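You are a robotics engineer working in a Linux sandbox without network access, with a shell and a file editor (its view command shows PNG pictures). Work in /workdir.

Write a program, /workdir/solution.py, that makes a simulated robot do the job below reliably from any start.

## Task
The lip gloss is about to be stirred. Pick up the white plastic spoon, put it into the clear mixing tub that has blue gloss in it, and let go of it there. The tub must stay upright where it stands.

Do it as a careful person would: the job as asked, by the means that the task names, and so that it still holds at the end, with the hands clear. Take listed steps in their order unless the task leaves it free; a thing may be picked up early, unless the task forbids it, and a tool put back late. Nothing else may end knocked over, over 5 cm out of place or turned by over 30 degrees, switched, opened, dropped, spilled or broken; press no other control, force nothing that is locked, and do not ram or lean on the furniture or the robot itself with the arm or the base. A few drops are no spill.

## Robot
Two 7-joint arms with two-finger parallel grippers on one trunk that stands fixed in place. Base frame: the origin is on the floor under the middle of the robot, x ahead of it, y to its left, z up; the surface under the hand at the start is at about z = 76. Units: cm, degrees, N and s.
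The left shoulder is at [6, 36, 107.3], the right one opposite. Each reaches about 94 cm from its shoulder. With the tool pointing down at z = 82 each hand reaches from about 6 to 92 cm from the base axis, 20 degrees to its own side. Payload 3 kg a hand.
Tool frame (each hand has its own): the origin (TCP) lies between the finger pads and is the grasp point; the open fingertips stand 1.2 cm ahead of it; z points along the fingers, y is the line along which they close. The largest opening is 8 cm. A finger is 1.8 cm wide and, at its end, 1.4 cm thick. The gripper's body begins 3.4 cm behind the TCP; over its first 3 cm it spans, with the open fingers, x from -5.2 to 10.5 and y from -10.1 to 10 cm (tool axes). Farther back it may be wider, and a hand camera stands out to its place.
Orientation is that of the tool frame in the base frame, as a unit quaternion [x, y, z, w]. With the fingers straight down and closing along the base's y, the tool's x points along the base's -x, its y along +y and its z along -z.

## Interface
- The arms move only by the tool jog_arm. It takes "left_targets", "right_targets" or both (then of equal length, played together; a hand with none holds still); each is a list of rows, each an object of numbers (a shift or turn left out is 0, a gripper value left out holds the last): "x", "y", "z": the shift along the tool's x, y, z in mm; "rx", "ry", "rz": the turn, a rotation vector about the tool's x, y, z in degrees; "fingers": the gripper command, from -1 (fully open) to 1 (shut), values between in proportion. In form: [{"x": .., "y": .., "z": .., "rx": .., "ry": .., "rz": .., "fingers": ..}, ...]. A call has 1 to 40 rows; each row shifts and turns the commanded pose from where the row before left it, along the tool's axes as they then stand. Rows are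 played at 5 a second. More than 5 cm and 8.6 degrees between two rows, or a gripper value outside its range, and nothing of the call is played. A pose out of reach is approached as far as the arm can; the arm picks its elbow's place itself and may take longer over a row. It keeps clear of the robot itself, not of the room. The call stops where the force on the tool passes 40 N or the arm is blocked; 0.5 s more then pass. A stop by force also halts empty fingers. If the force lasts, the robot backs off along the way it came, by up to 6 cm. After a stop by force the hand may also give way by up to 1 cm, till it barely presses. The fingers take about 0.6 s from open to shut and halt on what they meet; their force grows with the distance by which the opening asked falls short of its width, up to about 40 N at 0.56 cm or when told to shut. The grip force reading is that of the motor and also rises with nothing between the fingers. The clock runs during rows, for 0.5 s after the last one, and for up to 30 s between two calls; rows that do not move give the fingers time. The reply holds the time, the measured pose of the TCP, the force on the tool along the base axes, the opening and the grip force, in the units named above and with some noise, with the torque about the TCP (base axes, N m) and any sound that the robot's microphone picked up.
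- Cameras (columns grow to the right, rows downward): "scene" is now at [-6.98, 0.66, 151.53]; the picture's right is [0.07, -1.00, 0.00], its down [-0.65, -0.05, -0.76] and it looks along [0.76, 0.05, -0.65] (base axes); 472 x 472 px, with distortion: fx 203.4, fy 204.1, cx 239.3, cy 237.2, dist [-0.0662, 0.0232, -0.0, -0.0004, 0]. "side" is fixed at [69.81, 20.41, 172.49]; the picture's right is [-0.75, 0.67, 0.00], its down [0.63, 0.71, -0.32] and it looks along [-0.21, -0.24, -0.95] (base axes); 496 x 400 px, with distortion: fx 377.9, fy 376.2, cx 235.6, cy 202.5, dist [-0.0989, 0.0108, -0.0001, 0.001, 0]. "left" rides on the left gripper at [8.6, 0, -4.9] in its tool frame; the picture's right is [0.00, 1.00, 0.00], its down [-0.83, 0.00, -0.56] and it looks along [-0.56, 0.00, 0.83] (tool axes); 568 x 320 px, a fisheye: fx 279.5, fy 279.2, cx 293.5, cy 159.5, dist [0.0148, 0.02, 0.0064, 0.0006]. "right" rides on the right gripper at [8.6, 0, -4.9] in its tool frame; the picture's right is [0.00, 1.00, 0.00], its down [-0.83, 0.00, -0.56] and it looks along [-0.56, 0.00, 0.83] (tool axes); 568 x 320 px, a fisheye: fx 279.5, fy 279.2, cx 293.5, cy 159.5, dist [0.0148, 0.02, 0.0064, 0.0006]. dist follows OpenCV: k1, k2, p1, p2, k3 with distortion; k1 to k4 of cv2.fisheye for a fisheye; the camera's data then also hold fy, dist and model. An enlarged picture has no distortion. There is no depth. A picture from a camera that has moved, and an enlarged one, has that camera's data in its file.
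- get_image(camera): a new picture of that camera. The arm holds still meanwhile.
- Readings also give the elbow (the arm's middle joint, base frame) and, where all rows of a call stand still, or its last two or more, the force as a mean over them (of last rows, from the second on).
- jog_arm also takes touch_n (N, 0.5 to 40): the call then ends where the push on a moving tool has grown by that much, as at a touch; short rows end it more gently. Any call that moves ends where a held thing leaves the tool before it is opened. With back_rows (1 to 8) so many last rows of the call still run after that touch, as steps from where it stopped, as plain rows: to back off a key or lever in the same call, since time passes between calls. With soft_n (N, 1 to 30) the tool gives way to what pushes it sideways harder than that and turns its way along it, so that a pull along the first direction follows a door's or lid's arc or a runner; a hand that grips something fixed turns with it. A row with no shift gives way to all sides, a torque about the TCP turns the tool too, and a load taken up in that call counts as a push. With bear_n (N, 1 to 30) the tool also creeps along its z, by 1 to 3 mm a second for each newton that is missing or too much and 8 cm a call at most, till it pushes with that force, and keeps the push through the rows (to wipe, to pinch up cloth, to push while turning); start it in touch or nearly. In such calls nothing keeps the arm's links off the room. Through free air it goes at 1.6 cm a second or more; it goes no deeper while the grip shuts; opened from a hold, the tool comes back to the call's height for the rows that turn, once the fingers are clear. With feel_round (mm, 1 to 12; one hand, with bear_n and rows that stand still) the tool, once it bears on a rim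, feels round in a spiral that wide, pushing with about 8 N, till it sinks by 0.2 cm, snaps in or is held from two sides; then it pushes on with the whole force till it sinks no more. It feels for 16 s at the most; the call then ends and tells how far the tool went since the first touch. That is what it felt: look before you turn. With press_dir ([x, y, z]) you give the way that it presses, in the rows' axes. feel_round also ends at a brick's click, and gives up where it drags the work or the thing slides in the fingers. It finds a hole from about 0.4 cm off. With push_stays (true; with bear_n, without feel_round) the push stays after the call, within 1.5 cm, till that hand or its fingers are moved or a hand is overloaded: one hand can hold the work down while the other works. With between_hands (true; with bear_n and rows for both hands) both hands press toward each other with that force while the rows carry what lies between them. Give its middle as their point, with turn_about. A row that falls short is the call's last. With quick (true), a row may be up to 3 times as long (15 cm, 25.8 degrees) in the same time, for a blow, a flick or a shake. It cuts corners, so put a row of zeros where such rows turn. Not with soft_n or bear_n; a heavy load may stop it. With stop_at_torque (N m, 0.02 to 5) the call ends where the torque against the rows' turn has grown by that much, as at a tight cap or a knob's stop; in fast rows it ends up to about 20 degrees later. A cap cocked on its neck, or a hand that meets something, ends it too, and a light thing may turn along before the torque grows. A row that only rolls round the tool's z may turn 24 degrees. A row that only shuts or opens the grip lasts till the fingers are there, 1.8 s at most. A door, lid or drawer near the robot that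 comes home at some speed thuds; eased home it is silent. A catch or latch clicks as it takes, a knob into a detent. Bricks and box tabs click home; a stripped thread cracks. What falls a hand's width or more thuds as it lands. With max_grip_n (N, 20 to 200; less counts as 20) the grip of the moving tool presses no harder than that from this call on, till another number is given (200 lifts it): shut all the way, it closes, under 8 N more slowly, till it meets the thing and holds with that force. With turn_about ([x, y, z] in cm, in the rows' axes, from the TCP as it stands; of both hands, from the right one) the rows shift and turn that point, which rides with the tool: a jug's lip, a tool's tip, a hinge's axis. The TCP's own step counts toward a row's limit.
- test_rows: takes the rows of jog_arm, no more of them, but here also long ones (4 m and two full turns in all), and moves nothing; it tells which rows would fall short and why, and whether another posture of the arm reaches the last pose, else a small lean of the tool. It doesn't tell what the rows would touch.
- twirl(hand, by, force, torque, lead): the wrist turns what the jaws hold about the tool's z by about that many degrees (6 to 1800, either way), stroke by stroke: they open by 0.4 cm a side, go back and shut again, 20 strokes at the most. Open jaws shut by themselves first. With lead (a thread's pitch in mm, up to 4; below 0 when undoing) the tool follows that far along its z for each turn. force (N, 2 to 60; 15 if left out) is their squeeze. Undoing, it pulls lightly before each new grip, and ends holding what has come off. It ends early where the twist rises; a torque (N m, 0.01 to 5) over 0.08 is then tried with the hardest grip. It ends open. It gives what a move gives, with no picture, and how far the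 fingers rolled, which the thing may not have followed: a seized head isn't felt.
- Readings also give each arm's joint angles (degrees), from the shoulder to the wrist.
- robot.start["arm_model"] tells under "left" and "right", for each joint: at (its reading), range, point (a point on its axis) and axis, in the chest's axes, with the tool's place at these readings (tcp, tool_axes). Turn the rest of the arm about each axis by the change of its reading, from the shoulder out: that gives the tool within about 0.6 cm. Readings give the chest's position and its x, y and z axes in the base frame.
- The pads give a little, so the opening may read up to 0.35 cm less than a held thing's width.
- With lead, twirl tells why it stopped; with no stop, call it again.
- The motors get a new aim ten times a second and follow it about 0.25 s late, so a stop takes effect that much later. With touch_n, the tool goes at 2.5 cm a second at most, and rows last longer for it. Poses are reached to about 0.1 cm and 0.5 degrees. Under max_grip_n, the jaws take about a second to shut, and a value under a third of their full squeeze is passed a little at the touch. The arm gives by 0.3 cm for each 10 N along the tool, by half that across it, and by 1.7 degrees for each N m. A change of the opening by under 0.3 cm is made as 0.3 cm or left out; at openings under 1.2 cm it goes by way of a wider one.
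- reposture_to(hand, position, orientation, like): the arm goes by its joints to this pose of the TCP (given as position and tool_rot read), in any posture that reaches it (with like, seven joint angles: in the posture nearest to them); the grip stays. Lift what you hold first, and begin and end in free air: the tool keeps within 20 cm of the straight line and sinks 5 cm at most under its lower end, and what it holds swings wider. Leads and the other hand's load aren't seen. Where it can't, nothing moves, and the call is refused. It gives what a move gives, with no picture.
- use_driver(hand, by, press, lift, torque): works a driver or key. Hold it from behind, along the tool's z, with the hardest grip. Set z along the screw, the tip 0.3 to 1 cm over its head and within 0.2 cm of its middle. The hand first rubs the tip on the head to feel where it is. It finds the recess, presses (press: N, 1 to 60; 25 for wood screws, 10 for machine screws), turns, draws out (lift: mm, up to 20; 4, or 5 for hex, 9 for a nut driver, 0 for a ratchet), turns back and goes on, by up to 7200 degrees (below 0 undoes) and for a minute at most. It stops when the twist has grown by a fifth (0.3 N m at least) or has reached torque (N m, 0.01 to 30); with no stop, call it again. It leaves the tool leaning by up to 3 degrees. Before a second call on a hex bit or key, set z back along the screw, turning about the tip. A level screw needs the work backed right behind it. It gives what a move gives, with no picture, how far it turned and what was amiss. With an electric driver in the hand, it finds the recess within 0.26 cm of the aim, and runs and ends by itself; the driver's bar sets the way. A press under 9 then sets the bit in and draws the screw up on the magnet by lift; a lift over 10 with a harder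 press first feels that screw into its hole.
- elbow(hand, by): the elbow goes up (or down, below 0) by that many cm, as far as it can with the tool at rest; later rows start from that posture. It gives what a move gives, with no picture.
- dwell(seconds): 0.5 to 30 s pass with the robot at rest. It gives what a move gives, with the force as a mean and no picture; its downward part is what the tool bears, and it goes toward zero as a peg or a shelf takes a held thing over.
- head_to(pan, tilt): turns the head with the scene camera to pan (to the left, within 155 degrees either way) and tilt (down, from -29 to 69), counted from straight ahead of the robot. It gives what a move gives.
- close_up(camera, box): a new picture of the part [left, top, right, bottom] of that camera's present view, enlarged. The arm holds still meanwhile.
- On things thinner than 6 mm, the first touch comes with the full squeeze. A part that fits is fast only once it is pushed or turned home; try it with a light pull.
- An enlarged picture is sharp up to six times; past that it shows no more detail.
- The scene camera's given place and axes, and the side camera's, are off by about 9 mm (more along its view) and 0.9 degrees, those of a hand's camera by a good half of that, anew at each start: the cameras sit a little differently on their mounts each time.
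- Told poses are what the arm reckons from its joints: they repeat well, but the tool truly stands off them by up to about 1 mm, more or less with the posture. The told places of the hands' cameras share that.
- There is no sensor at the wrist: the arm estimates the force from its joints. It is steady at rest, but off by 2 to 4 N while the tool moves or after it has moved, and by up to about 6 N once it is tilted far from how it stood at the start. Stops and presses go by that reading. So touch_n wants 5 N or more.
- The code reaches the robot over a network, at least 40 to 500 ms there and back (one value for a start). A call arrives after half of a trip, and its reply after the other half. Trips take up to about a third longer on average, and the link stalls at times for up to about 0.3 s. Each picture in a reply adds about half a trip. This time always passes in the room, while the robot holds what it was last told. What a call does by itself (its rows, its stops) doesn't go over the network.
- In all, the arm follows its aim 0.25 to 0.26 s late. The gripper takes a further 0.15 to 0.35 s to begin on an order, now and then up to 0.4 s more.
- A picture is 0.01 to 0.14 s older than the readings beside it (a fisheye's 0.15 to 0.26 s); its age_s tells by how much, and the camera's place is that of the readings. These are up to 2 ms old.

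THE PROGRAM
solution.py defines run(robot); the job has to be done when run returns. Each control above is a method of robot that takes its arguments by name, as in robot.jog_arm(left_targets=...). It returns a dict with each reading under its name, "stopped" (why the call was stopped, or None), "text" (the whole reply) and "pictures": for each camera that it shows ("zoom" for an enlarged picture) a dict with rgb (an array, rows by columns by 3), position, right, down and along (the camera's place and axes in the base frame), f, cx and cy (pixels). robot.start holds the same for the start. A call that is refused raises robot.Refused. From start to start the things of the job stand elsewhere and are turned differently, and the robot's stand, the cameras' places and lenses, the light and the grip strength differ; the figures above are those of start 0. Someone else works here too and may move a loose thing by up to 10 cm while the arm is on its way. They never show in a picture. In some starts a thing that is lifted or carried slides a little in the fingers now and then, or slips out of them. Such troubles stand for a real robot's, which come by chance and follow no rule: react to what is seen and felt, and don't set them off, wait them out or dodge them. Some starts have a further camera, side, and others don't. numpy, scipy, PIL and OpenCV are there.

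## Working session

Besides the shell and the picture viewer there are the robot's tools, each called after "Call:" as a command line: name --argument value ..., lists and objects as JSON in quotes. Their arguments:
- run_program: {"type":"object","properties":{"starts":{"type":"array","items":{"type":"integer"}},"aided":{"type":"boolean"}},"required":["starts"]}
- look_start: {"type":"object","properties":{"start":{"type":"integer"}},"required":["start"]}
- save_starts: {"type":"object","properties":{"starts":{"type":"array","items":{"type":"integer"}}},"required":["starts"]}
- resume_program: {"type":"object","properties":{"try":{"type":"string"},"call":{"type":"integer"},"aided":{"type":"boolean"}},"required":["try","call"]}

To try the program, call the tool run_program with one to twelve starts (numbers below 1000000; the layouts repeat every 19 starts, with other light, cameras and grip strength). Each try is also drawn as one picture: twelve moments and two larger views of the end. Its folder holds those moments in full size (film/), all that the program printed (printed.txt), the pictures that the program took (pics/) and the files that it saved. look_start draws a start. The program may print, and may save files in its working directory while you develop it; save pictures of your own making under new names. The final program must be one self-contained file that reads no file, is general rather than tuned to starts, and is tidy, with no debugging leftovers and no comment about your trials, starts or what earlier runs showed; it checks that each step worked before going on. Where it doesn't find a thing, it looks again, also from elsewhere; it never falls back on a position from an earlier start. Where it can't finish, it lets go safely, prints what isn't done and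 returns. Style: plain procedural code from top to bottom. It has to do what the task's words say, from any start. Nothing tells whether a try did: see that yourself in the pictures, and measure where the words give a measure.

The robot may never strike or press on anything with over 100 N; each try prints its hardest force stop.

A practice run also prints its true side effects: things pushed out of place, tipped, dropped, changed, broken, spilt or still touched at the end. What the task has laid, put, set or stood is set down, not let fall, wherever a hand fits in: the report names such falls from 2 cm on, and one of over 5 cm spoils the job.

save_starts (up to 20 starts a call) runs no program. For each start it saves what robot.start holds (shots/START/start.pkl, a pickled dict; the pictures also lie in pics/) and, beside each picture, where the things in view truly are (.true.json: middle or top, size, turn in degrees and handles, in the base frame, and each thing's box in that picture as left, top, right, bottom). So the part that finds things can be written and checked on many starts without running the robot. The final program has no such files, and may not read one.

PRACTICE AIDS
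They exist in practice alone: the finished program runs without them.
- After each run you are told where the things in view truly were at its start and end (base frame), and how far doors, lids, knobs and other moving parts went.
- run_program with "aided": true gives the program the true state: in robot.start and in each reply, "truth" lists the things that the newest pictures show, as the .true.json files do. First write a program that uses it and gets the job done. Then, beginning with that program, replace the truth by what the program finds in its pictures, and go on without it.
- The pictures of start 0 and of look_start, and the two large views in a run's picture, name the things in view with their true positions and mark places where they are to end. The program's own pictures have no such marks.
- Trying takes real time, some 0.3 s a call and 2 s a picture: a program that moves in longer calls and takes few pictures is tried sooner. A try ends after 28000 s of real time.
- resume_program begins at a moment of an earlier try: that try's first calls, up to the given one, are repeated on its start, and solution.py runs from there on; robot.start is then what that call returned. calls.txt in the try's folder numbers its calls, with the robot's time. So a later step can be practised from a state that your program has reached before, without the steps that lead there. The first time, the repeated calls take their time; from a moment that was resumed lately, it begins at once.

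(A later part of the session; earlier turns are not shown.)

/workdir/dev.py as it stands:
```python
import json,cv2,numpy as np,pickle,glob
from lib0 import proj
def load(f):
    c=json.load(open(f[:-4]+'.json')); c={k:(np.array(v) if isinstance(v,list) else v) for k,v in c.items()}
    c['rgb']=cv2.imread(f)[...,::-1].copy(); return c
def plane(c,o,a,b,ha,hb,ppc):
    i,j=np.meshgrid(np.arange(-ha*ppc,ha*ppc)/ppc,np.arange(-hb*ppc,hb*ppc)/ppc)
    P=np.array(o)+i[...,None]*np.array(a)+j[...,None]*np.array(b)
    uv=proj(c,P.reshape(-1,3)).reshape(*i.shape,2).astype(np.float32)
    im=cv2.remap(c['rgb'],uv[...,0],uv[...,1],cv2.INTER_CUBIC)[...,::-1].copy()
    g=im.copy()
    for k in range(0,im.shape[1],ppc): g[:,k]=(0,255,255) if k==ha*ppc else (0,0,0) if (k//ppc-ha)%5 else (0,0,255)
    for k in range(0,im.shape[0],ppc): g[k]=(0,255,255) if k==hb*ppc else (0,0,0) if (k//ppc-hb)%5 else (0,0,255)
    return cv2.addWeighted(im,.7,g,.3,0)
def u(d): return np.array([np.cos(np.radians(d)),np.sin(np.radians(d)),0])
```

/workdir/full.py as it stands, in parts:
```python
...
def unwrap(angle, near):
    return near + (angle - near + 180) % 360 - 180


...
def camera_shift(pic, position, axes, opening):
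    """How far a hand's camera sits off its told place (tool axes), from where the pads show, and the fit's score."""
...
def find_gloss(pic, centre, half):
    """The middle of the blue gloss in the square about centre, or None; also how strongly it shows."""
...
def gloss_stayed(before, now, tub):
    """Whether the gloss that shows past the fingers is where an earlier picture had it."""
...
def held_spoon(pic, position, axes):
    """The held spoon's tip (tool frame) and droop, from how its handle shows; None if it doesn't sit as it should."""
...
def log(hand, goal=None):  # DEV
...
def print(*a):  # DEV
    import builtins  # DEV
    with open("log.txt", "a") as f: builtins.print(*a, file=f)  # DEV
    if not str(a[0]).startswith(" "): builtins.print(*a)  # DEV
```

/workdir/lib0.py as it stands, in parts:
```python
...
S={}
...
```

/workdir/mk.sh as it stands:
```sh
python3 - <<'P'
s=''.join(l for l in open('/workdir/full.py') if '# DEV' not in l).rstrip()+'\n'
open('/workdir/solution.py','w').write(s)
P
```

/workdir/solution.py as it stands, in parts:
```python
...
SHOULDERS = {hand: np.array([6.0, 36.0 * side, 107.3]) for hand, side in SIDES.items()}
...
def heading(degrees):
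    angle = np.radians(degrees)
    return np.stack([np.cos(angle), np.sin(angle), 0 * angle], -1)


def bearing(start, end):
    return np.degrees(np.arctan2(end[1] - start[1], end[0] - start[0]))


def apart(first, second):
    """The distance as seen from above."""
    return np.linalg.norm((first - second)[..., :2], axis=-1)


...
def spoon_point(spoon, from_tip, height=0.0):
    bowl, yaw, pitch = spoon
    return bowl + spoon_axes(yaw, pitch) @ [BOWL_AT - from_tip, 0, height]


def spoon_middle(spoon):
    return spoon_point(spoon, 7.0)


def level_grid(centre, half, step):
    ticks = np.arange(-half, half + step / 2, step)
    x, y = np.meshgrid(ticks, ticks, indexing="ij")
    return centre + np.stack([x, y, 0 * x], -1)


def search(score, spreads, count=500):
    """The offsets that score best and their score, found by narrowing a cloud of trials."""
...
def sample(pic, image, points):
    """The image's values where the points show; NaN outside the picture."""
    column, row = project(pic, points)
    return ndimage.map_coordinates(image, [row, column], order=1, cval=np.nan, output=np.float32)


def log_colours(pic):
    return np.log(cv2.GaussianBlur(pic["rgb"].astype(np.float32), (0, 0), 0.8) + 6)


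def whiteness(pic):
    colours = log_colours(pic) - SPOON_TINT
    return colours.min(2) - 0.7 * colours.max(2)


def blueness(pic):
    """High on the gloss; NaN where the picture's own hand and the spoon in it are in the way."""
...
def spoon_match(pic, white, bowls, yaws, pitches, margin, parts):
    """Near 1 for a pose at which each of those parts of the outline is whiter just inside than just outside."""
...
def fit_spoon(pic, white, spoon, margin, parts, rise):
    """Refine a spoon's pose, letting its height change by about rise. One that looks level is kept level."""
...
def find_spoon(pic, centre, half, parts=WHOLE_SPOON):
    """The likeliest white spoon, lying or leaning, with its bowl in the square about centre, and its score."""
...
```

View /workdir/v/b1.png

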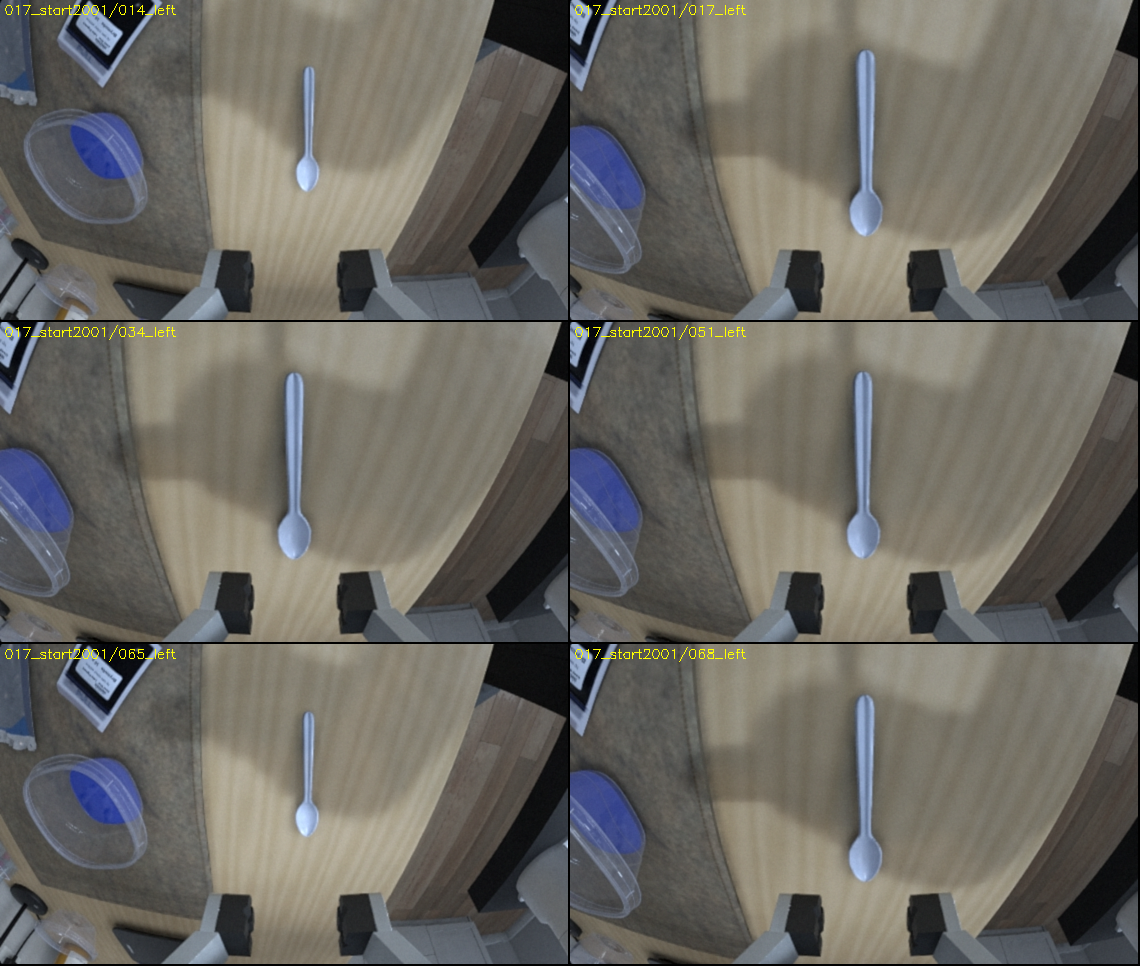

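```bash
cd /workdir && cat > t10.py <<'E'
import solution as S, numpy as np, cv2
from dev import load
P='runs/017_start2001/pics/'
ims=[]
for n in ['014','017','034','051','068']:
    pic=load(P+n+'_left.png')
    sp,sc=S.find_spoon(pic,np.array([57.9,21.6,76.]),18)
    print(n,np.round(S.spoon_middle(sp),2),round(sp[1],1),sp[2],round(sc,2))
    L=S.log_colours(pic)
    for ft in (2.4,7,10,12):
        p=S.spoon_point(sp,ft,0.6); 
        v=[S.sample(pic,L[...,k],p[None])[0] for k in range(3)]
        q=p+S.heading(sp[1]+90)*1.8
        w=[S.sample(pic,L[...,k],q[None])[0] for k in range(3)]
        print('   ',ft,np.round(v,2),np.round(w,2))
    w=S.whiteness(pic); ims.append(np.clip((w-np.median(w))*250+128,0,255).astype(np.uint8))
cv2.imwrite('v/b2.png',np.hstack(ims[:2]))
E
python3 t10.py
```

```text
014 [57.89 21.23 76.69] 97.8 0.0 0.7
    2.4 [5.23 5.36 5.54] [5.16 5.12 5.02]
    7 [4.94 5.04 5.2 ] [4.96 4.91 4.78]
    10 [4.88 5.   5.19] [4.92 4.85 4.72]
    12 [4.88 5.03 5.23] [4.92 4.87 4.75]
017 [63.12 29.4  80.31] 77.6 35.327503898337696 0.27
    2.4 [4.84 4.9  4.94] [3.73 3.75 3.76]
    7 [4.85 4.91 4.95] [3.76 3.78 3.78]
    10 [4.87 4.93 4.98] [3.67 3.73 3.78]
    12 [4.87 4.94 4.99] [3.59 3.69 3.78]
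034 [63.1  29.77 79.47] 77.4 29.94610971478319 0.26
    2.4 [4.86 4.92 4.96] [3.75 3.76 3.76]
    7 [4.86 4.92 4.96] [3.79 3.8  3.82]
    10 [4.86 4.92 4.96] [3.77 3.78 3.79]
    12 [4.86 4.91 4.95] [3.78 3.77 3.8 ]
051 [57.57 23.25 80.18] 98.1 42.4492412411185 0.27
    2.4 [5.13 5.24 5.42] [5.04 4.99 4.86]
    7 [5.11 5.22 5.4 ] [5.   4.94 4.81]
    10 [5.03 5.13 5.3 ] [5.01 4.96 4.85]
    12 [5.04 5.09 5.15] [4.97 4.92 4.77]
068 [57.5  23.76 79.77] 97.8 42.555772297999034 0.28
    2.4 [5.19 5.31 5.47] [5.03 4.98 4.85]
    7 [5.17 5.28 5.45] [4.98 4.93 4.79]
    10 [5.1  5.19 5.34] [4.98 4.93 4.81]
    12 [5.07 5.1  5.14] [4.98 4.93 4.79]
```

View /workdir/v/b2.png

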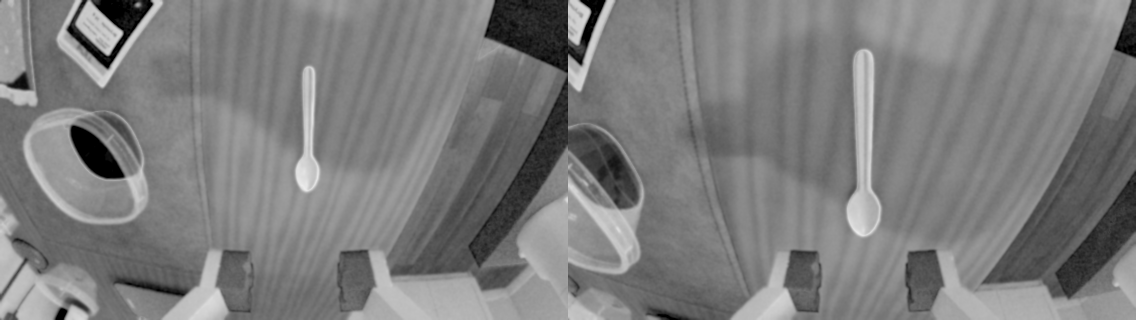

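```bash
cd /workdir && cat > t11.py <<'E'
import solution as S, numpy as np, cv2
from scipy import ndimage
from dev import load
P='runs/017_start2001/pics/'
for n in ['014','017','034','051','068']:
    pic=load(P+n+'_left.png')
    white=S.whiteness(pic)
    mid=np.array([57.9,21.3,76.2]); sp=(mid+4.6*S.heading(97.8),97.8,0.0)
    f,v=S.fit_spoon(pic,white,sp,0.17,S.WHOLE_SPOON,0.5)
    print(n,np.round(S.spoon_middle(f),2),round(f[1],1),round(v,2),'coarse',S.spoon_match(pic,white,f[0][None],np.array([f[1]]),np.array([0.]),0.42,S.WHOLE_SPOON))
    step=.4; grid=S.level_grid(np.array([57.9,21.6,76.9]),18,step)
    top=np.nan_to_num(S.sample(pic,white,grid)-np.median(white))
    xx,yy,xy=[ndimage.gaussian_filter(top,1.1/step,order=o) for o in [(2,0),(0,2),(1,1)]]
    blobs=-(xx+yy)/2-np.hypot((xx-yy)/2,xy); peaks=blobs==ndimage.maximum_filter(blobs,7)
    pk=grid[peaks][np.argsort(-blobs[peaks])]
    d=S.apart(pk,f[0]); print('  rank',d.argmin(),'of',len(d),'dist',d.min().round(2))
    L=S.log_colours(pic)
    for ft in (2.4,7,10,12):
        p=S.spoon_point(f,ft,0.6); 
        v=[S.sample(pic,L[...,k],p[None])[0] for k in range(3)]
        q=p+S.heading(f[1]+90)*1.8
        w=[S.sample(pic,L[...,k],q[None])[0] for k in range(3)]
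        print('   ',ft,np.round(v,2),np.round(w,2))
E
python3 t11.py
```

```text
014 [57.89 21.23 76.69] 97.8 0.7 coarse [0.72528714]
  rank 0 of 161 dist 1.02
    2.4 [5.23 5.36 5.54] [5.16 5.12 5.02]
    7 [4.94 5.04 5.2 ] [4.96 4.91 4.78]
    10 [4.88 5.   5.19] [4.92 4.85 4.72]
    12 [4.88 5.03 5.23] [4.92 4.87 4.74]
017 [57.8  21.4  76.37] 97.8 0.76 coarse [0.63786733]
  rank 1 of 542 dist 0.85
    2.4 [4.97 5.08 5.27] [4.93 4.87 4.75]
    7 [4.85 5.   5.21] [4.86 4.83 4.71]
    10 [4.83 4.97 5.19] [4.81 4.76 4.64]
    12 [4.82 4.97 5.18] [4.83 4.8  4.67]
034 [57.82 21.37 76.36] 97.9 0.75 coarse [0.58824325]
  rank 1 of 532 dist 0.71
    2.4 [4.94 5.06 5.25] [4.92 4.86 4.74]
    7 [4.77 4.92 5.13] [4.87 4.83 4.72]
    10 [4.84 4.98 5.19] [4.81 4.76 4.64]
    12 [4.84 4.98 5.2 ] [4.85 4.81 4.69]
051 [57.79 21.37 76.43] 97.8 0.75 coarse [0.5785099]
  rank 1 of 543 dist 0.87
    2.4 [4.93 5.05 5.24] [4.89 4.84 4.73]
    7 [4.75 4.88 5.1 ] [4.85 4.81 4.71]
    10 [4.78 4.91 5.12] [4.79 4.75 4.63]
    12 [4.81 4.95 5.15] [4.82 4.77 4.65]
068 [57.81 21.38 76.41] 97.8 0.75 coarse [0.6317568]
  rank 0 of 554 dist 0.85
    2.4 [4.94 5.07 5.25] [4.9  4.84 4.73]
    7 [4.78 4.93 5.14] [4.83 4.8  4.68]
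    10 [4.79 4.94 5.16] [4.77 4.72 4.6 ]
    12 [4.82 4.97 5.18] [4.81 4.76 4.65]
```

Call:
save_starts --starts '[3000,3001,3002,3003,3004,3005,3006,3007,3008,3009,3010,3011,3012,3013,3014,3015,3016,3017,3018,3019]'

```text
shots/3000: start.pkl, pics/000_scene.true.json, pics/000_right.true.json, pics/000_left.true.json, pics/000_side.true.json
shots/3001: start.pkl, pics/000_scene.true.json, pics/000_right.true.json, pics/000_left.true.json, pics/000_side.true.json
shots/3002: start.pkl, pics/000_scene.true.json, pics/000_right.true.json, pics/000_left.true.json, pics/000_side.true.json
shots/3003: start.pkl, pics/000_scene.true.json, pics/000_right.true.json, pics/000_left.true.json, pics/000_side.true.json
shots/3004: start.pkl, pics/000_scene.true.json, pics/000_right.true.json, pics/000_left.true.json, pics/000_side.true.json
shots/3005: start.pkl, pics/000_scene.true.json, pics/000_right.true.json, pics/000_left.true.json, pics/000_side.true.json
shots/3006: start.pkl, pics/000_scene.true.json, pics/000_right.true.json, pics/000_left.true.json, pics/000_side.true.json
shots/3007: start.pkl, pics/000_scene.true.json, pics/000_right.true.json, pics/000_left.true.json, pics/000_side.true.json
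shots/3008: start.pkl, pics/000_scene.true.json, pics/000_right.true.json, pics/000_left.true.json, pics/000_side.true.json
shots/3009: start.pkl, pics/000_scene.true.json, pics/000_right.true.json, pics/000_left.true.json, pics/000_side.true.json
shots/3010: start.pkl, pics/000_scene.true.json, pics/000_right.true.json, pics/000_left.true.json, pics/000_side.true.json
shots/3011: start.pkl, pics/000_scene.true.json, pics/000_right.true.json, pics/000_left.true.json, pics/000_side.true.json
shots/3012: start.pkl, pics/000_scene.true.json, pics/000_right.true.json, pics/000_left.true.json, pics/000_side.true.json
shots/3013: start.pkl, pics/000_scene.true.json, pics/000_right.true.json, pics/000_left.true.json, pics/000_side.true.json
shots/3014: start.pkl, pics/000_scene.true.json, pics/000_right.true.json, pics/000_left.true.json, pics/000_side.true.json
shots/3015: start.pkl, pics/000_scene.true.json, pics/000_right.true.json, pics/000_left.true.json, pics/000_side.true.json
shots/3016: start.pkl, pics/000_scene.true.json, pics/000_right.true.json, pics/000_left.true.json, pics/000_side.true.json
shots/3017: start.pkl, pics/000_scene.true.json, pics/000_right.true.json, pics/000_left.true.json, pics/000_side.true.json
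shots/3018: start.pkl, pics/000_scene.true.json, pics/000_right.true.json, pics/000_left.true.json, pics/000_side.true.json
shots/3019: start.pkl, pics/000_scene.true.json, pics/000_right.true.json, pics/000_left.true.json, pics/000_side.true.json
```

Call:
save_starts --starts '[3020,3021,3022,3023,3024,3025,3026,3027,3028,3029,3030,3031,3032,3033,3034,3035,3036,3037,3038,3039]'

```text
shots/3020: start.pkl, pics/000_scene.true.json, pics/000_right.true.json, pics/000_left.true.json, pics/000_side.true.json
shots/3021: start.pkl, pics/000_scene.true.json, pics/000_right.true.json, pics/000_left.true.json, pics/000_side.true.json
shots/3022: start.pkl, pics/000_scene.true.json, pics/000_right.true.json, pics/000_left.true.json, pics/000_side.true.json
shots/3023: start.pkl, pics/000_scene.true.json, pics/000_right.true.json, pics/000_left.true.json, pics/000_side.true.json
shots/3024: start.pkl, pics/000_scene.true.json, pics/000_right.true.json, pics/000_left.true.json, pics/000_side.true.json
shots/3025: start.pkl, pics/000_scene.true.json, pics/000_right.true.json, pics/000_left.true.json, pics/000_side.true.json
shots/3026: start.pkl, pics/000_scene.true.json, pics/000_right.true.json, pics/000_left.true.json, pics/000_side.true.json
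shots/3027: start.pkl, pics/000_scene.true.json, pics/000_right.true.json, pics/000_left.true.json, pics/000_side.true.json
shots/3028: start.pkl, pics/000_scene.true.json, pics/000_right.true.json, pics/000_left.true.json, pics/000_side.true.json
shots/3029: start.pkl, pics/000_scene.true.json, pics/000_right.true.json, pics/000_left.true.json, pics/000_side.true.json
shots/3030: start.pkl, pics/000_scene.true.json, pics/000_right.true.json, pics/000_left.true.json, pics/000_side.true.json
shots/3031: start.pkl, pics/000_scene.true.json, pics/000_right.true.json, pics/000_left.true.json, pics/000_side.true.json
shots/3032: start.pkl, pics/000_scene.true.json, pics/000_right.true.json, pics/000_left.true.json, pics/000_side.true.json
shots/3033: start.pkl, pics/000_scene.true.json, pics/000_right.true.json, pics/000_left.true.json, pics/000_side.true.json
shots/3034: start.pkl, pics/000_scene.true.json, pics/000_right.true.json, pics/000_left.true.json, pics/000_side.true.json
shots/3035: start.pkl, pics/000_scene.true.json, pics/000_right.true.json, pics/000_left.true.json, pics/000_side.true.json
shots/3036: start.pkl, pics/000_scene.true.json, pics/000_right.true.json, pics/000_left.true.json, pics/000_side.true.json
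shots/3037: start.pkl, pics/000_scene.true.json, pics/000_right.true.json, pics/000_left.true.json, pics/000_side.true.json
shots/3038: start.pkl, pics/000_scene.true.json, pics/000_right.true.json, pics/000_left.true.json, pics/000_side.true.json
shots/3039: start.pkl, pics/000_scene.true.json, pics/000_right.true.json, pics/000_left.true.json, pics/000_side.true.json
```

```bash
cd /workdir && nproc && free -g | head -2 && ls shots | wc -l && ls shots/0/pics && python3 -c "
import json;print(json.load(open('shots/0/pics/000_right.true.json')))" | cut -c1-900
```

```text
2
               total        used        free      shared  buff/cache   available
Mem:               3           0           3           0           0           3
59
000_left.json
000_left.png
000_left.true.json
000_right.json
000_right.png
000_right.true.json
000_scene.json
000_scene.png
000_scene.true.json
000_side.json
000_side.png
000_side.true.json
{'time_s': 0.0, 'things': [{'name': 'plastic spoon', 'centre': [50.7, -24.6, 76.2], 'size': [14.2, 2.4, 1.2], 'yaw': 46.0, 'tilt': 4, 'foot_top_z': [75.1, 77.3], 'box': [245, -32, 325, 40]}, {'name': 'mixing tub', 'centre': [76.0, 20.0, 79.9], 'size': [14.0, 15.1, 6.8], 'yaw': -76.0, 'tilt': 0, 'foot_top_z': [76.5, 83.4], 'box': [482, 137, 544, 205]}, {'name': 'pigment pouch', 'centre': [71.1, -23.1, 76.3], 'size': [7.5, 0.6, 11.2], 'yaw': -86.0, 'tilt': 90, 'foot_top_z': [76.0, 76.6], 'box': [271, 98, 320, 146]}, {'name': 'pigment pouch', 'centre': [70.8, -33.8, 76.3], 'size': [7.5, 0.6, 11.2], 'yaw': -93.0, 'tilt': 90, 'foot_top_z': [76.0, 76.6], 'box': [208, 96, 257, 144]}, {'name': 'red pouch zip', 'centre': [75.2, -22.8, 76.3], 'handles': [[76.4, -22.8, 76.3]], 'moves': 'turns', 'axis': [0.07, -1.0, 0.0], 'pivot': [73.7, -22.9, 76.2], 'now': -0.0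, 'shut_open': [0.0, 70.0], 'box': [2
```

```bash
cd /workdir && cat > t12.py <<'E'
import solution as S, numpy as np, cv2, json, glob, os
from dev import load
def truth(lay):
    for f in glob.glob(f'shots/{lay}/pics/*.true.json'):
        for t in json.load(open(f))['things']:
            if t['name']=='plastic spoon': return np.array(t['centre']),t['yaw']
out=[]
for d in sorted(glob.glob('shots/*'),key=lambda d:int(d[6:])):
    n=int(d[6:]); mid,yaw=truth(n%19)
    for cam in ('left','right','side','scene'):
        f=f'{d}/pics/000_{cam}.png'
        if not os.path.exists(f): continue
        pic=load(f); L=S.log_colours(pic)
        img=L[...,2]-0.6*L[...,0]
        sp=(mid+4.6*S.heading(yaw),yaw,0.)
        def score(o): return S.spoon_match(pic,img,sp[0]+o*[1,1,0],yaw+o[:,2],0*o[:,2],0.3,S.WHOLE_SPOON)
        o,v=S.search(score,[.8,.8,2])
        if v<0.55: continue
        f=(sp[0]+o*[1,1,0],yaw+o[2],0.)
        p=np.array([S.spoon_point(f,ft,0.7) for ft in (1.8,2.4,3)])
        c=np.mean([S.sample(pic,L[...,k],p) for k in range(3)],1)
        q=np.vstack([p+S.heading(yaw+90)*2.6,p-S.heading(yaw+90)*2.6])
        t=np.mean([S.sample(pic,L[...,k],q) for k in range(3)],1)
        m=L.reshape(-1,3).mean(0); md=np.median(L.reshape(-1,3)-L.reshape(-1,3)[:,:1],0)
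        out.append((cam,n,c[0],c[1]-c[0],c[2]-c[0],t[0],t[1]-t[0],t[2]-t[0],m[1]-m[0],m[2]-m[0]))
import pickle; pickle.dump(out,open('v/tints.pkl','wb'))
for cam in ('left','right','side','scene'):
    A=np.array([o[1:] for o in out if o[0]==cam]); A=A[~np.isnan(A).any(1)]
    print(cam,len(A))
    for k,nm in enumerate(['R','g-r','b-r','tR','t g-r','t b-r','m g-r','m b-r']):
        print('  ',nm,np.round(np.percentile(A[:,k+1],[0,10,50,90,100]),2))
    print('   spoon-table',np.round(np.percentile(A[:,3]-A[:,6],[0,10,50,90,100]),2),' R',np.round(np.percentile(A[:,1]-A[:,4],[0,10,50,90,100]),2))
    print('   spoon-mean',np.round(np.percentile(A[:,3]-A[:,8],[0,10,50,90,100]),2), np.round(np.percentile(A[:,2]-A[:,7],[0,10,50,90,100]),2))
E
python3 t12.py
```

```text
left 34
   R [4.55 4.68 5.01 5.27 5.48]
   g-r [0.   0.02 0.05 0.1  0.11]
   b-r [0.08 0.1  0.17 0.23 0.29]
   tR [4.55 4.61 4.89 5.2  5.3 ]
   t g-r [-0.18 -0.15 -0.12 -0.08 -0.05]
   t b-r [-0.41 -0.39 -0.32 -0.26 -0.19]
   m g-r [-0.15 -0.12 -0.07 -0.04 -0.01]
   m b-r [-0.32 -0.29 -0.19 -0.13 -0.05]
   spoon-table [0.37 0.46 0.5  0.52 0.52]  R [0.   0.03 0.08 0.12 0.18]
   spoon-mean [0.24 0.34 0.38 0.42 0.45] [0.11 0.12 0.14 0.16 0.17]
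right 29
   R [4.6  4.75 5.02 5.2  5.43]
   g-r [-0.03  0.02  0.07  0.1   0.12]
   b-r [0.07 0.11 0.19 0.22 0.3 ]
   tR [4.58 4.66 4.94 5.14 5.3 ]
   t g-r [-0.21 -0.16 -0.11 -0.07 -0.07]
   t b-r [-0.43 -0.39 -0.31 -0.25 -0.23]
   m g-r [-0.18 -0.13 -0.07 -0.04 -0.02]
   m b-r [-0.33 -0.28 -0.2  -0.13 -0.1 ]
   spoon-table [0.42 0.45 0.5  0.52 0.54]  R [-0.01  0.01  0.07  0.11  0.13]
   spoon-mean [0.31 0.33 0.39 0.42 0.44] [0.1  0.12 0.14 0.15 0.17]
side 59
   R [4.66 4.82 5.08 5.3  5.46]
   g-r [-0.04  0.02  0.06  0.1   0.19]
   b-r [-0.02  0.09  0.16  0.27  0.41]
   tR [4.34 4.74 4.99 5.25 5.39]
   t g-r [-0.19 -0.15 -0.1  -0.06  0.02]
   t b-r [-0.44 -0.38 -0.29 -0.19 -0.04]
   m g-r [-0.15 -0.12 -0.05 -0.    0.09]
   m b-r [-0.31 -0.24 -0.13 -0.04  0.17]
   spoon-table [0.35 0.38 0.46 0.49 0.54]  R [-0.02  0.    0.05  0.09  0.93]
   spoon-mean [0.22 0.27 0.3  0.34 0.36] [0.09 0.1  0.11 0.13 0.15]
scene 9
   R [4.61 4.74 4.96 5.05 5.05]
   g-r [0.01 0.01 0.07 0.09 0.1 ]
   b-r [0.04 0.1  0.19 0.2  0.21]
   tR [4.53 4.67 4.83 4.94 5.02]
   t g-r [-0.17 -0.16 -0.11 -0.09 -0.07]
   t b-r [-0.45 -0.39 -0.31 -0.29 -0.28]
   m g-r [-0.09 -0.09 -0.03  0.    0.02]
   m b-r [-0.21 -0.19 -0.07 -0.03 -0.03]
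   spoon-table [0.48 0.48 0.49 0.51 0.51]  R [0.03 0.04 0.08 0.15 0.15]
   spoon-mean [0.23 0.23 0.25 0.28 0.3 ] [0.07 0.08 0.09 0.1  0.11]
```

```bash
cd /workdir && cat > bench.py <<'E'
import os; os.environ['OMP_NUM_THREADS']='1'; os.environ['OPENBLAS_NUM_THREADS']='1'
import numpy as np, cv2, json, glob, sys, importlib, pickle, time
from multiprocessing import Pool
from dev import load
cv2.setNumThreads(1)
def truth(lay):
    r={}
    for f in glob.glob(f'shots/{lay}/pics/*.true.json'):
        for t in json.load(open(f))['things']: r[t['name']]=t
    return np.array(r['plastic spoon']['centre']),r['plastic spoon']['yaw'],np.array(r['mixing tub']['centre'])
TR={k:truth(k) for k in range(19)}
def cast(pic,c):
    pic=dict(pic); pic['rgb']=np.clip(pic['rgb']*np.exp(np.array([-c/2,-c/6,c/2])),0,255).astype(np.uint8); return pic
runs=[d for d in sorted(glob.glob('runs/*')) if d[5:8] in ('007','009','014','017','018','019','020')]
def cases(kind):
    for d in runs:
        lay=int(d.split('start')[1])%19
        fs=sorted(glob.glob(d+'/pics/*.png')); hp=[f for f in fs if ('left' in f or 'right' in f) and '/000_' not in f]
        if kind=='hover':
            for f in hp[:2]: yield f,lay
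        if kind=='tub': yield hp[-1],lay
        if kind=='survey': yield tuple([f for f in fs if ('zoom' in f or 'scene' in f) and '/000_' not in f][:4]),lay
def job(a):
    mod,tint,kind,c,f,lay=a
    S=importlib.import_module(mod)
    if tint is not None: S.SPOON_TINT=np.array([0,0.3,1])*tint
    mid,yaw,tub=TR[lay]; t=time.process_time()
    if kind=='hover':
        pic=cast(load(f),c); sp,sc=S.find_spoon(pic,np.array([*mid[:2],76.])+[.7,.3,0],28 if pic['position'][2]>96 else 18)
    elif kind=='survey':
        sp,sc=max([S.find_spoon(cast(load(g),c),S.WORK_AREA-[8,0,0],48) for g in f],key=lambda x:x[1]); f=f[0]
    else:
        pic=cast(load(f),c); g,_=S.find_gloss(pic,tub,22)
        if g is None: return f,c,0,99,0,0,0
        sp,sc=S.find_spoon(pic,g-0.5*S.UP,6,S.ABOVE_GLOSS)
        return f,c,sc,S.apart(S.spoon_middle(sp),g),0,sp[2],time.process_time()-t
    return f,c,sc,S.apart(S.spoon_middle(sp),mid),abs(S.unwrap(sp[1],yaw)-yaw),sp[2],time.process_time()-t
if __name__=='__main__':
    mod,kind=sys.argv[1:3]; tints=eval(sys.argv[3]); casts=eval(sys.argv[4])
    with Pool(2) as p:
        for tint in tints:
            for c in casts:
                R=p.map(job,[(mod,tint,kind,c,f,lay) for f,lay in cases(kind)])
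                thr,tol={'hover':(.58,1.8),'survey':(.62,6),'tub':(.68,4.5)}[kind]
                bad=[r for r in R if r[2]<thr or r[3]>tol or r[4]>8 or (kind=='hover' and r[5]>0)]
                print(kind,'tint',tint,'cast',c,'n',len(R),'bad',len(bad),'score',np.round(np.percentile([r[2] for r in R],[0,5,50]),2),'t',round(np.mean([r[6] for r in R]),2),flush=True)
                for r in bad[:4]: print('     ',r[0][5:],np.round(r[2:6],2))
E
timeout 570 python3 bench.py solution hover "[0.18,0.32]" "[0,0.15]"
```

```text
hover tint 0.18 cast 0 n 78 bad 1 score [0.29 0.7  0.85] t 0.66
      017_start2001/pics/017_left.png [ 0.29 11.19 20.21 33.98]
hover tint 0.18 cast 0.15 n 78 bad 13 score [0.13 0.21 0.71] t 0.68
      007_start26/pics/016_left.png [ 0.27 31.04 54.49 34.66]
      007_start29/pics/017_left.png [  0.18   4.08 179.54   0.  ]
      014_start1003/pics/015_right.png [ 0.34 14.2  20.69 39.89]
      014_start1003/pics/018_right.png [ 0.33 11.29 54.23 42.69]
hover tint 0.32 cast 0 n 78 bad 0 score [0.66 0.78 0.87] t 0.68
hover tint 0.32 cast 0.15 n 78 bad 0 score [0.66 0.71 0.85] t 0.66
```

```bash
cd /workdir && timeout 575 python3 bench.py solution hover "[0.32,0.42]" "[-0.2,0,0.25]"; timeout 200 python3 bench.py solution tub "[0.18,0.32,0.42]" "[-0.2,0,0.2]"
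```

```text
hover tint 0.32 cast -0.2 n 78 bad 0 score [0.66 0.78 0.87] t 0.63
hover tint 0.32 cast 0 n 78 bad 0 score [0.66 0.78 0.87] t 0.64
hover tint 0.32 cast 0.25 n 78 bad 5 score [0.26 0.57 0.79] t 0.63
      007_start26/pics/016_left.png [ 0.28 30.89 54.53 34.21]
      014_start1003/pics/015_right.png [0.57 0.75 0.62 0.  ]
      014_start1003/pics/018_right.png [0.53 0.68 0.32 0.  ]
      017_start2001/pics/014_left.png [ 0.3  19.59 73.87 52.15]
hover tint 0.42 cast -0.2 n 78 bad 0 score [0.66 0.78 0.87] t 0.63
hover tint 0.42 cast 0 n 78 bad 0 score [0.66 0.78 0.87] t 0.65
hover tint 0.42 cast 0.25 n 78 bad 0 score [0.66 0.7  0.86] t 0.65
tub tint 0.18 cast -0.2 n 39 bad 0 score [0.77 0.83 0.87] t 0.4
tub tint 0.18 cast 0 n 39 bad 0 score [0.78 0.81 0.88] t 0.4
tub tint 0.18 cast 0.2 n 39 bad 20 score [0.5  0.52 0.68] t 0.38
      007_start19/pics/141_left.png [ 0.67  2.59  0.   40.9 ]
      007_start21/pics/040_left.png [ 0.65  2.75  0.   42.5 ]
      007_start29/pics/040_left.png [ 0.68  2.75  0.   34.95]
      009_start10/pics/039_left.png [ 0.63  1.88  0.   39.72]
tub tint 0.32 cast -0.2 n 39 bad 0 score [0.77 0.82 0.87] t 0.4
tub tint 0.32 cast 0 n 39 bad 0 score [0.78 0.84 0.88] t 0.41
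tub tint 0.32 cast 0.2 n 39 bad 0 score [0.73 0.74 0.86] t 0.42
tub tint 0.42 cast -0.2 n 39 bad 0 score [0.75 0.76 0.86] t 0.41
tub tint 0.42 cast 0 n 39 bad 0 score [0.78 0.83 0.88] t 0.42
tub tint 0.42 cast 0.2 n 39 bad 0 score [0.79 0.84 0.89] t 0.42
```

```bash
cd /workdir && timeout 578 python3 bench.py solution survey "[0.18,0.38]" "[-0.2,0,0.22]"
```

```text
survey tint 0.18 cast -0.2 n 39 bad 0 score [0.87 0.88 0.92] t 2.41
survey tint 0.18 cast 0 n 39 bad 0 score [0.8  0.88 0.92] t 2.37
survey tint 0.18 cast 0.22 n 39 bad 22 score [0.32 0.39 0.55] t 2.38
      007_start19/pics/007_scene.png [ 0.49 21.99 60.32 41.66]
      007_start26/pics/007_scene.png [ 0.46 40.98 99.31 38.15]
      007_start27/pics/007_scene.png [0.53 0.75 0.46 0.  ]
      007_start29/pics/007_scene.png [ 0.39 41.81 26.77  0.  ]
survey tint 0.38 cast -0.2 n 39 bad 0 score [0.87 0.88 0.92] t 2.33
survey tint 0.38 cast 0 n 39 bad 0 score [0.87 0.88 0.92] t 2.37
survey tint 0.38 cast 0.22 n 39 bad 0 score [0.77 0.88 0.91] t 2.42
```

```bash
cd /workdir && cat > bench2.py <<'E'
from bench import *
def job2(a):
    mod,c,f,lay=a; S=importlib.import_module(mod)
    res=[S.find_gloss(cast(load(g),c),S.WORK_AREA,60) for g in f]
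    g,v=max(res,key=lambda x:x[1])
    wrong=max([r[1] for r in res if r[0] is not None and S.apart(r[0],TR[lay][2])>6],default=0)
    return f[0],v,99 if g is None else S.apart(g,TR[lay][2]),wrong
if __name__=='__main__':
    with Pool(2) as p:
        for c in (-0.22,0,0.25):
            R=p.map(job2,[(sys.argv[1],c,f,lay) for f,lay in cases('survey')])
            print(c,'strength',np.round(np.percentile([r[1] for r in R],[0,10,50]),3),'err',np.round(np.percentile([r[2] for r in R],[50,90,100]),2),'wrong',round(max(r[3] for r in R),3),flush=True)
E
timeout 500 python3 bench2.py solution
```

```text
-0.22 strength [0.112 0.146 0.171] err [1.63 2.73 3.95] wrong 0
0 strength [0.126 0.152 0.185] err [1.65 2.75 3.98] wrong 0
0.25 strength [0.131 0.164 0.186] err [1.65 2.74 3.96] wrong 0.065
```

```bash
cd /workdir && sed -i 's/^SPOON_TINT = .*/SPOON_TINT = np.array([0.0, 0.11, 0.38])/' full.py && sh mk.sh && cat > bench3.py <<'E'
from bench import *
def frame(pic):
    A=np.array([pic['right'],pic['down'],pic['along']]).T
    C=np.array([[0,1,0],[-0.829,0,-0.559],[-0.559,0,0.829]]).T
    axes=A@C.T
    return pic['position']-axes@[8.6,0,-4.9],axes
def job3(a):
    d,tint,c=a; import solution as S
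    S.SPOON_TINT=np.array([0,0.3,1])*tint
    lay=int(d.split('start')[1])%19
    hp=[f for f in sorted(glob.glob(d+'/pics/*.png')) if ('left' in f or 'right' in f) and '/000_' not in f]
    fits=[S.camera_shift(p,*frame(p),3.2) for p in map(load,hp[-6:-4])]
    sh=max(fits,key=lambda f:f[1])[0]
    pics=[];out=[]
    for f in hp[-4:-1]:
        p=cast(load(f),c); pos,ax=frame(p)
        p['hidden']=pos+np.vstack([S.HELD_OUTLINE,np.flipud(S.HELD_OUTLINE)*[1,-1,1]])@ax.T
        p['position']=p['position']+ax@sh; pics.append(p)
        if len(pics)<3:
            h=S.held_spoon(p,pos,ax); out+=[np.nan]*4 if h is None else [*h[0],h[1]]
    tub,_=S.find_gloss(pics[0],TR[lay][2],22)
    st=[]
    for now in pics[1:]:
        for move in (0,3,6):
            n=dict(now); n['position']=now['position']+move*S.heading(40.); n['hidden']=now['hidden']+move*S.heading(40.)
            st.append(S.gloss_stayed(pics[0],n,tub))
    return out,st
if __name__=='__main__':
    with Pool(2) as p:
        ref=None
        for tint,c in eval(sys.argv[1]):
            R=p.map(job3,[(d,tint,c) for d in runs]); A=np.array([r[0] for r in R]); St=np.array([r[1] for r in R])
            ref=A if ref is None else ref
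            print(tint,c,'none',np.isnan(A[:,[0,4]]).sum(0),'droop',np.round(np.nanpercentile(A[:,7],[0,10,50,90,100]),1),'d droop',np.round(np.nanpercentile(A[:,7]-ref[:,7],[0,10,50,90,100]),1),'d tip',np.round(np.nanmax(np.abs(A-ref)[:,4:7],0),2),'stayed',St.sum(0),len(R),flush=True)
E
timeout 570 python3 bench3.py "[(0.18,0),(0.38,0),(0.38,-0.2),(0.38,0.2)]"
```

```text
0.18 0 none [0 0] droop [-5.9 -2.9  1.2  9.  24. ] d droop [0. 0. 0. 0. 0.] d tip [0. 0. 0.] stayed [39  0  0 39  0  1] 39
0.38 0 none [1 0] droop [-6.8 -3.5 -0.2 12.2 23.7] d droop [-6.3 -3.8 -0.   3.1  6.6] d tip [0.57 0.04 1.04] stayed [39  0  0 39  0  1] 39
0.38 -0.2 none [0 1] droop [-6.6 -2.7  3.4 16.8 24.2] d droop [-5.6 -3.3  2.3  6.9 24.1] d tip [1.89 0.15 3.77] stayed [39  1  0 38  0  2] 39
0.38 0.2 none [0 0] droop [-5.9 -3.4  1.   9.1 24. ] d droop [-3.2 -0.7 -0.   0.8  3.4] d tip [0.26 0.01 0.54] stayed [39  0  0 39  0  0] 39
```

```bash
cd /workdir && ls runs/014_start1001/pics | tail -8; grep -B3 -A3 held runs/014_start1001/log.txt | sed -E 's/ q\[[^]]*\]//' | cut -c1-150
```

```text
029_left.json
029_left.png
032_left.json
032_left.png
036_left.json
036_left.png
040_left.json
040_left.png
32.4 l [ 40.8 -13.5  77.4] y-239 t0 o0.76 g20 |[39.8, -11.8, 76.3] 121 4 |[71.0, 10.0, 79.9] -76 0
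38.1 l [67.8 11.7 92.9] y-201 t30 o0.76 g20 e0.3/0 |[66.6, 12.2, 90.9] 159 26 |[71.0, 10.0, 79.9] -76 0
   gloss [71.15007744  9.91898282 77.4       ] 0.18095423119002857
   held [ 0.07 -0.04  0.76] 0.94
40.2 l [74.3  8.6 91.8] y-202 t39 o0.76 g19 e0.0/0 |[73.4, 9.0, 89.7] 159 35 |[71.0, 10.0, 79.9] -76 0
   held [-0.13 -0.05 -1.02] 0.62
   stayed 6 41
45.1 l [74.4  8.6 83.5] y-202 t40 o0.76 g20 e0.1/0 |[73.5, 8.9, 81.4] 159 36 |[71.0, 10.0, 79.9] -76 0
   stayed 2 19
```

```bash
cd /workdir && cat > bench4.py <<'E'
from bench import *
from bench3 import frame
import re, solution as S
def true_droops(d):
    L=open(d+'/log.txt').read().split('\n'); out=[]
    for i,l in enumerate(L):
        if l.startswith('   held'):
            p=[k for k in L[:i] if k[:1].isdigit()][-1]
            out.append(float(re.search(r'\|\[[^]]*\] \S+ (\S+)',p)[1])+4-float(re.search(r' t(-?\d+) ',p)[1]))
    return out[-2:]
def prep(d):
    hp=[f for f in sorted(glob.glob(d+'/pics/*.png')) if ('left' in f or 'right' in f) and '/000_' not in f]
    fits=[S.camera_shift(p,*frame(p),3.2) for p in map(load,hp[-6:-4])]
    return d,hp[-4:-2],max(fits,key=lambda f:f[1])[0],true_droops(d)
if not os.path.exists('v/held.pkl'):
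    pickle.dump([prep(d) for d in runs if os.path.exists(d+'/log.txt')],open('v/held.pkl','wb'))
H=pickle.load(open('v/held.pkl','rb'))
W0=S.whiteness
def job4(a):
    (d,fs,sh,td),var,c=a; out=[]
    for f,t in zip(fs,td):
        p=cast(load(f),c); pos,ax=frame(p); p['position']=p['position']+ax@sh
        L=S.log_colours(p)
        own=np.array([np.nanmedian(S.sample(p,L[...,k],pos+np.array([[x,y,1.0] for x in np.linspace(1.5,3.5,5) for y in (-.25,0,.25)])@ax.T)) for k in range(3)])
        if isinstance(var,float):
            C=L-np.array([0,.3,1])*var; w=C.min(2)-.7*C.max(2)
        elif var[0]=='own':
            C=L-own-np.array([0,.3,1])*var[1]; w=C.min(2)-var[2]*C.max(2)
        elif var[0]=='dist':
            C=L-own; w=-var[1]*np.ptp(C,axis=2)-var[2]*np.abs(C.mean(2))
        S.whiteness=lambda pic:w
        h=S.held_spoon(p,pos,ax); out.append(np.nan if h is None else h[1]-t)
    return out
if __name__=='__main__':
    print('true',np.round(sorted(h[3][1] for h in H)))
    with Pool(2) as p:
        for var in eval(sys.argv[1]):
            for c in eval(sys.argv[2]):
                A=np.array(p.map(job4,[(h,var,c) for h in H]))
                print(var,c,'none',np.isnan(A).sum(0),'view',np.round(np.nanpercentile(A[:,0],[0,10,50,90,100]),1),'pre',np.round(np.nanpercentile(A[:,1],[0,10,50,90,100]),1),flush=True)
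E
timeout 575 python3 bench4.py "[0.18,0.38,('own',0,.7),('own',0,.4),('own',0,0.)]" "[0]"
```

```text
true [ 0.  0.  0.  0.  0.  0.  0.  0.  0.  0.  0.  1.  1.  1.  1.  1.  1.  1.
  1.  1.  1.  2.  2.  2.  2.  5. 10. 15. 25.]
0.18 0 none [0 0] view [-8.4 -5.5 -0.3  5.1  9. ] pre [-5.9 -2.7  0.2  6.   7.4]
0.38 0 none [1 0] view [-7.6 -2.2  2.6  6.9 12. ] pre [-6.8 -5.3 -1.2  9.5 13. ]
('own', 0, 0.7) 0 none [0 0] view [-8.1 -4.6 -1.1  3.7  8.3] pre [-5.1 -3.5 -0.3  3.5  7.2]
('own', 0, 0.4) 0 none [1 0] view [-7.7 -4.6  1.9  4.6  8.3] pre [-5.6 -4.3 -1.   1.9  7.4]
('own', 0, 0.0) 0 none [1 0] view [-13.6  -3.4   2.2   5.7   6.4] pre [-7.7 -5.2 -1.3  1.4  8.6]
```

```bash
cd /workdir && cat > bench5.py <<'E'
from bench import *
from bench3 import frame
import solution as S
def job5(a):
    d,c=a
    lay=int(d.split('start')[1])%19
    hp=[f for f in sorted(glob.glob(d+'/pics/*.png')) if ('left' in f or 'right' in f) and '/000_' not in f]
    fits=[S.camera_shift(p,*frame(p),3.2) for p in map(load,hp[-6:-4])]
    sh=max(fits,key=lambda f:f[1])[0]
    pics=[]
    for f in hp[-4:-1]:
        p=cast(load(f),c); pos,ax=frame(p)
        p['hidden']=pos+np.vstack([S.HELD_OUTLINE,np.flipud(S.HELD_OUTLINE)*[1,-1,1]])@ax.T
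        p['position']=p['position']+ax@sh; pics.append(p)
    tub,_=S.find_gloss(pics[0],TR[lay][2],22)
    grid=S.level_grid(tub,8,.25); out=[S.sample(pics[0],S.blueness(pics[0]),grid)]
    for now in pics[1:]:
        b=S.blueness(now)
        for move,ang in [(0,0),(3,0),(3,90),(3,180),(6,0),(6,90),(6,180)]:
            out.append(S.sample(now,b,grid+move*S.heading(ang+S.bearing(S.SHOULDERS['left'],tub))))
    return np.array(out,np.float16)
if __name__=='__main__':
    with Pool(2) as p:
        pickle.dump({c:np.array(p.map(job5,[(d,c) for d in runs])) for c in (-0.2,0,0.2)},open('v/stay.pkl','wb'))
E
timeout 400 python3 bench5.py; cat > t13.py <<'E'
import pickle,numpy as np
D=pickle.load(open('v/stay.pkl','rb'))
for c,A in D.items():
    A=A.astype(np.float32)
    print(c,'p30',np.round(np.percentile(np.nanpercentile(A[:,0],30,axis=(1,2)),[0,50,100]),2),'p90',np.round(np.percentile(np.nanpercentile(A[:,0],90,axis=(1,2)),[0,50,100]),2))
    for name in ('fix','r.5','r.35','r.65'):
        X=[]
        for a in A:
            lo,hi=np.nanpercentile(a[0],[30,90]); th=0.35 if name=='fix' else lo+float(name[1:])*(hi-lo)
            row=[]
            for b in a[1:]:
                ok=~np.isnan(a[0])&~np.isnan(b); f,s=a[0][ok]>th,b[ok]>th
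                row.append(((f!=s).sum(),(f&s).sum()))
            X.append(row)
        X=np.array(X); r=X[...,0]/(X[...,1]+20)
        print('  ',name,'pass',(r<1).sum(0),'max r',r[:,[0,7]].max(0).round(2),'and',np.percentile(X[:,[0,7],1],[0,50],axis=0).ravel())
E
python3 t13.py
```

```text
-0.2 p30 [-0.63 -0.41 -0.19] p90 [0.39 0.43 0.49]
   fix pass [39  0  1  1  0  0  6 38  0  1  2  0  0 20] max r [0.27 1.03] and [ 6.  5. 98. 48.]
   r.5 pass [38 10  1  0  0  1  4 31  5  1  0  0  0 10] max r [1.28 2.59] and [ 12.  13. 135.  77.]
   r.35 pass [19 11  0  0  0  2  4  7  2  0  0  0  0  6] max r [5.46 3.74] and [ 28.  22. 160. 104.]
   r.65 pass [39  2  1  1  0  0  4 39  0  1  0  0  0 15] max r [0.23 0.77] and [  9.   9. 127.  68.]
0 p30 [-0.37 -0.16  0.02] p90 [0.46 0.51 0.55]
   fix pass [39  1  1  1  0  0  4 39  0  1  1  0  0 18] max r [0.24 0.66] and [  8.   6. 112.  58.]
   r.5 pass [38 17  1  1  0  1  4 24  6  0  0  0  0  8] max r [1.05 3.03] and [ 12.  14. 129.  81.]
   r.35 pass [12 25  0  0  0  0  2  5  9  0  0  0  0  3] max r [6.82 6.14] and [ 13.  23. 177. 124.]
   r.65 pass [39  1  1  1  0  0  4 39  0  1  0  0  0 14] max r [0.23 0.57] and [  9.   9. 121.  70.]
0.2 p30 [-0.13  0.05  0.12] p90 [0.53 0.58 0.63]
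   fix pass [39  2  1  1  0  0  4 39  0  1  0  0  0 18] max r [0.17 0.54] and [  9.   8. 121.  64.]
   r.5 pass [39  3  1  1  0  0  4 38  1  0  0  0  0 15] max r [0.34 1.1 ] and [ 11.  11. 127.  72.]
   r.35 pass [29 22  0  0  0  0  3 11  9  0  0  0  0  4] max r [2.76 4.83] and [ 13.  14. 143.  90.]
   r.65 pass [39  0  1  1  0  0  4 39  0  1  0  0  0 19] max r [0.2  0.66] and [  9.   7. 116.  60.]
```

```bash
cd /workdir && timeout 575 python3 bench4.py "[('own',0,.7)]" "[-0.2,0.2]"; timeout 300 python3 bench4.py "[('own',0,.55),('own',-0.06,.7)]" "[0]"
```

```text
true [ 0.  0.  0.  0.  0.  0.  0.  0.  0.  0.  0.  1.  1.  1.  1.  1.  1.  1.
  1.  1.  1.  2.  2.  2.  2.  5. 10. 15. 25.]
('own', 0, 0.7) -0.2 none [0 0] view [-8.2 -4.3 -1.   3.8  8.4] pre [-5.1 -3.2 -0.4  3.5  7.4]
('own', 0, 0.7) 0.2 none [0 0] view [-8.  -3.4 -1.   3.7  8.3] pre [-5.  -3.5  0.2  3.4  7. ]
true [ 0.  0.  0.  0.  0.  0.  0.  0.  0.  0.  0.  1.  1.  1.  1.  1.  1.  1.
  1.  1.  1.  2.  2.  2.  2.  5. 10. 15. 25.]
('own', 0, 0.55) 0 none [0 0] view [-7.7 -4.  -0.3  4.2  8.3] pre [-5.4 -3.9 -0.8  2.1  7.5]
('own', -0.06, 0.7) 0 none [0 0] view [-8.3 -6.2 -0.8  4.1  8.2] pre [-3.7 -1.8  1.6  5.  11.9]
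```

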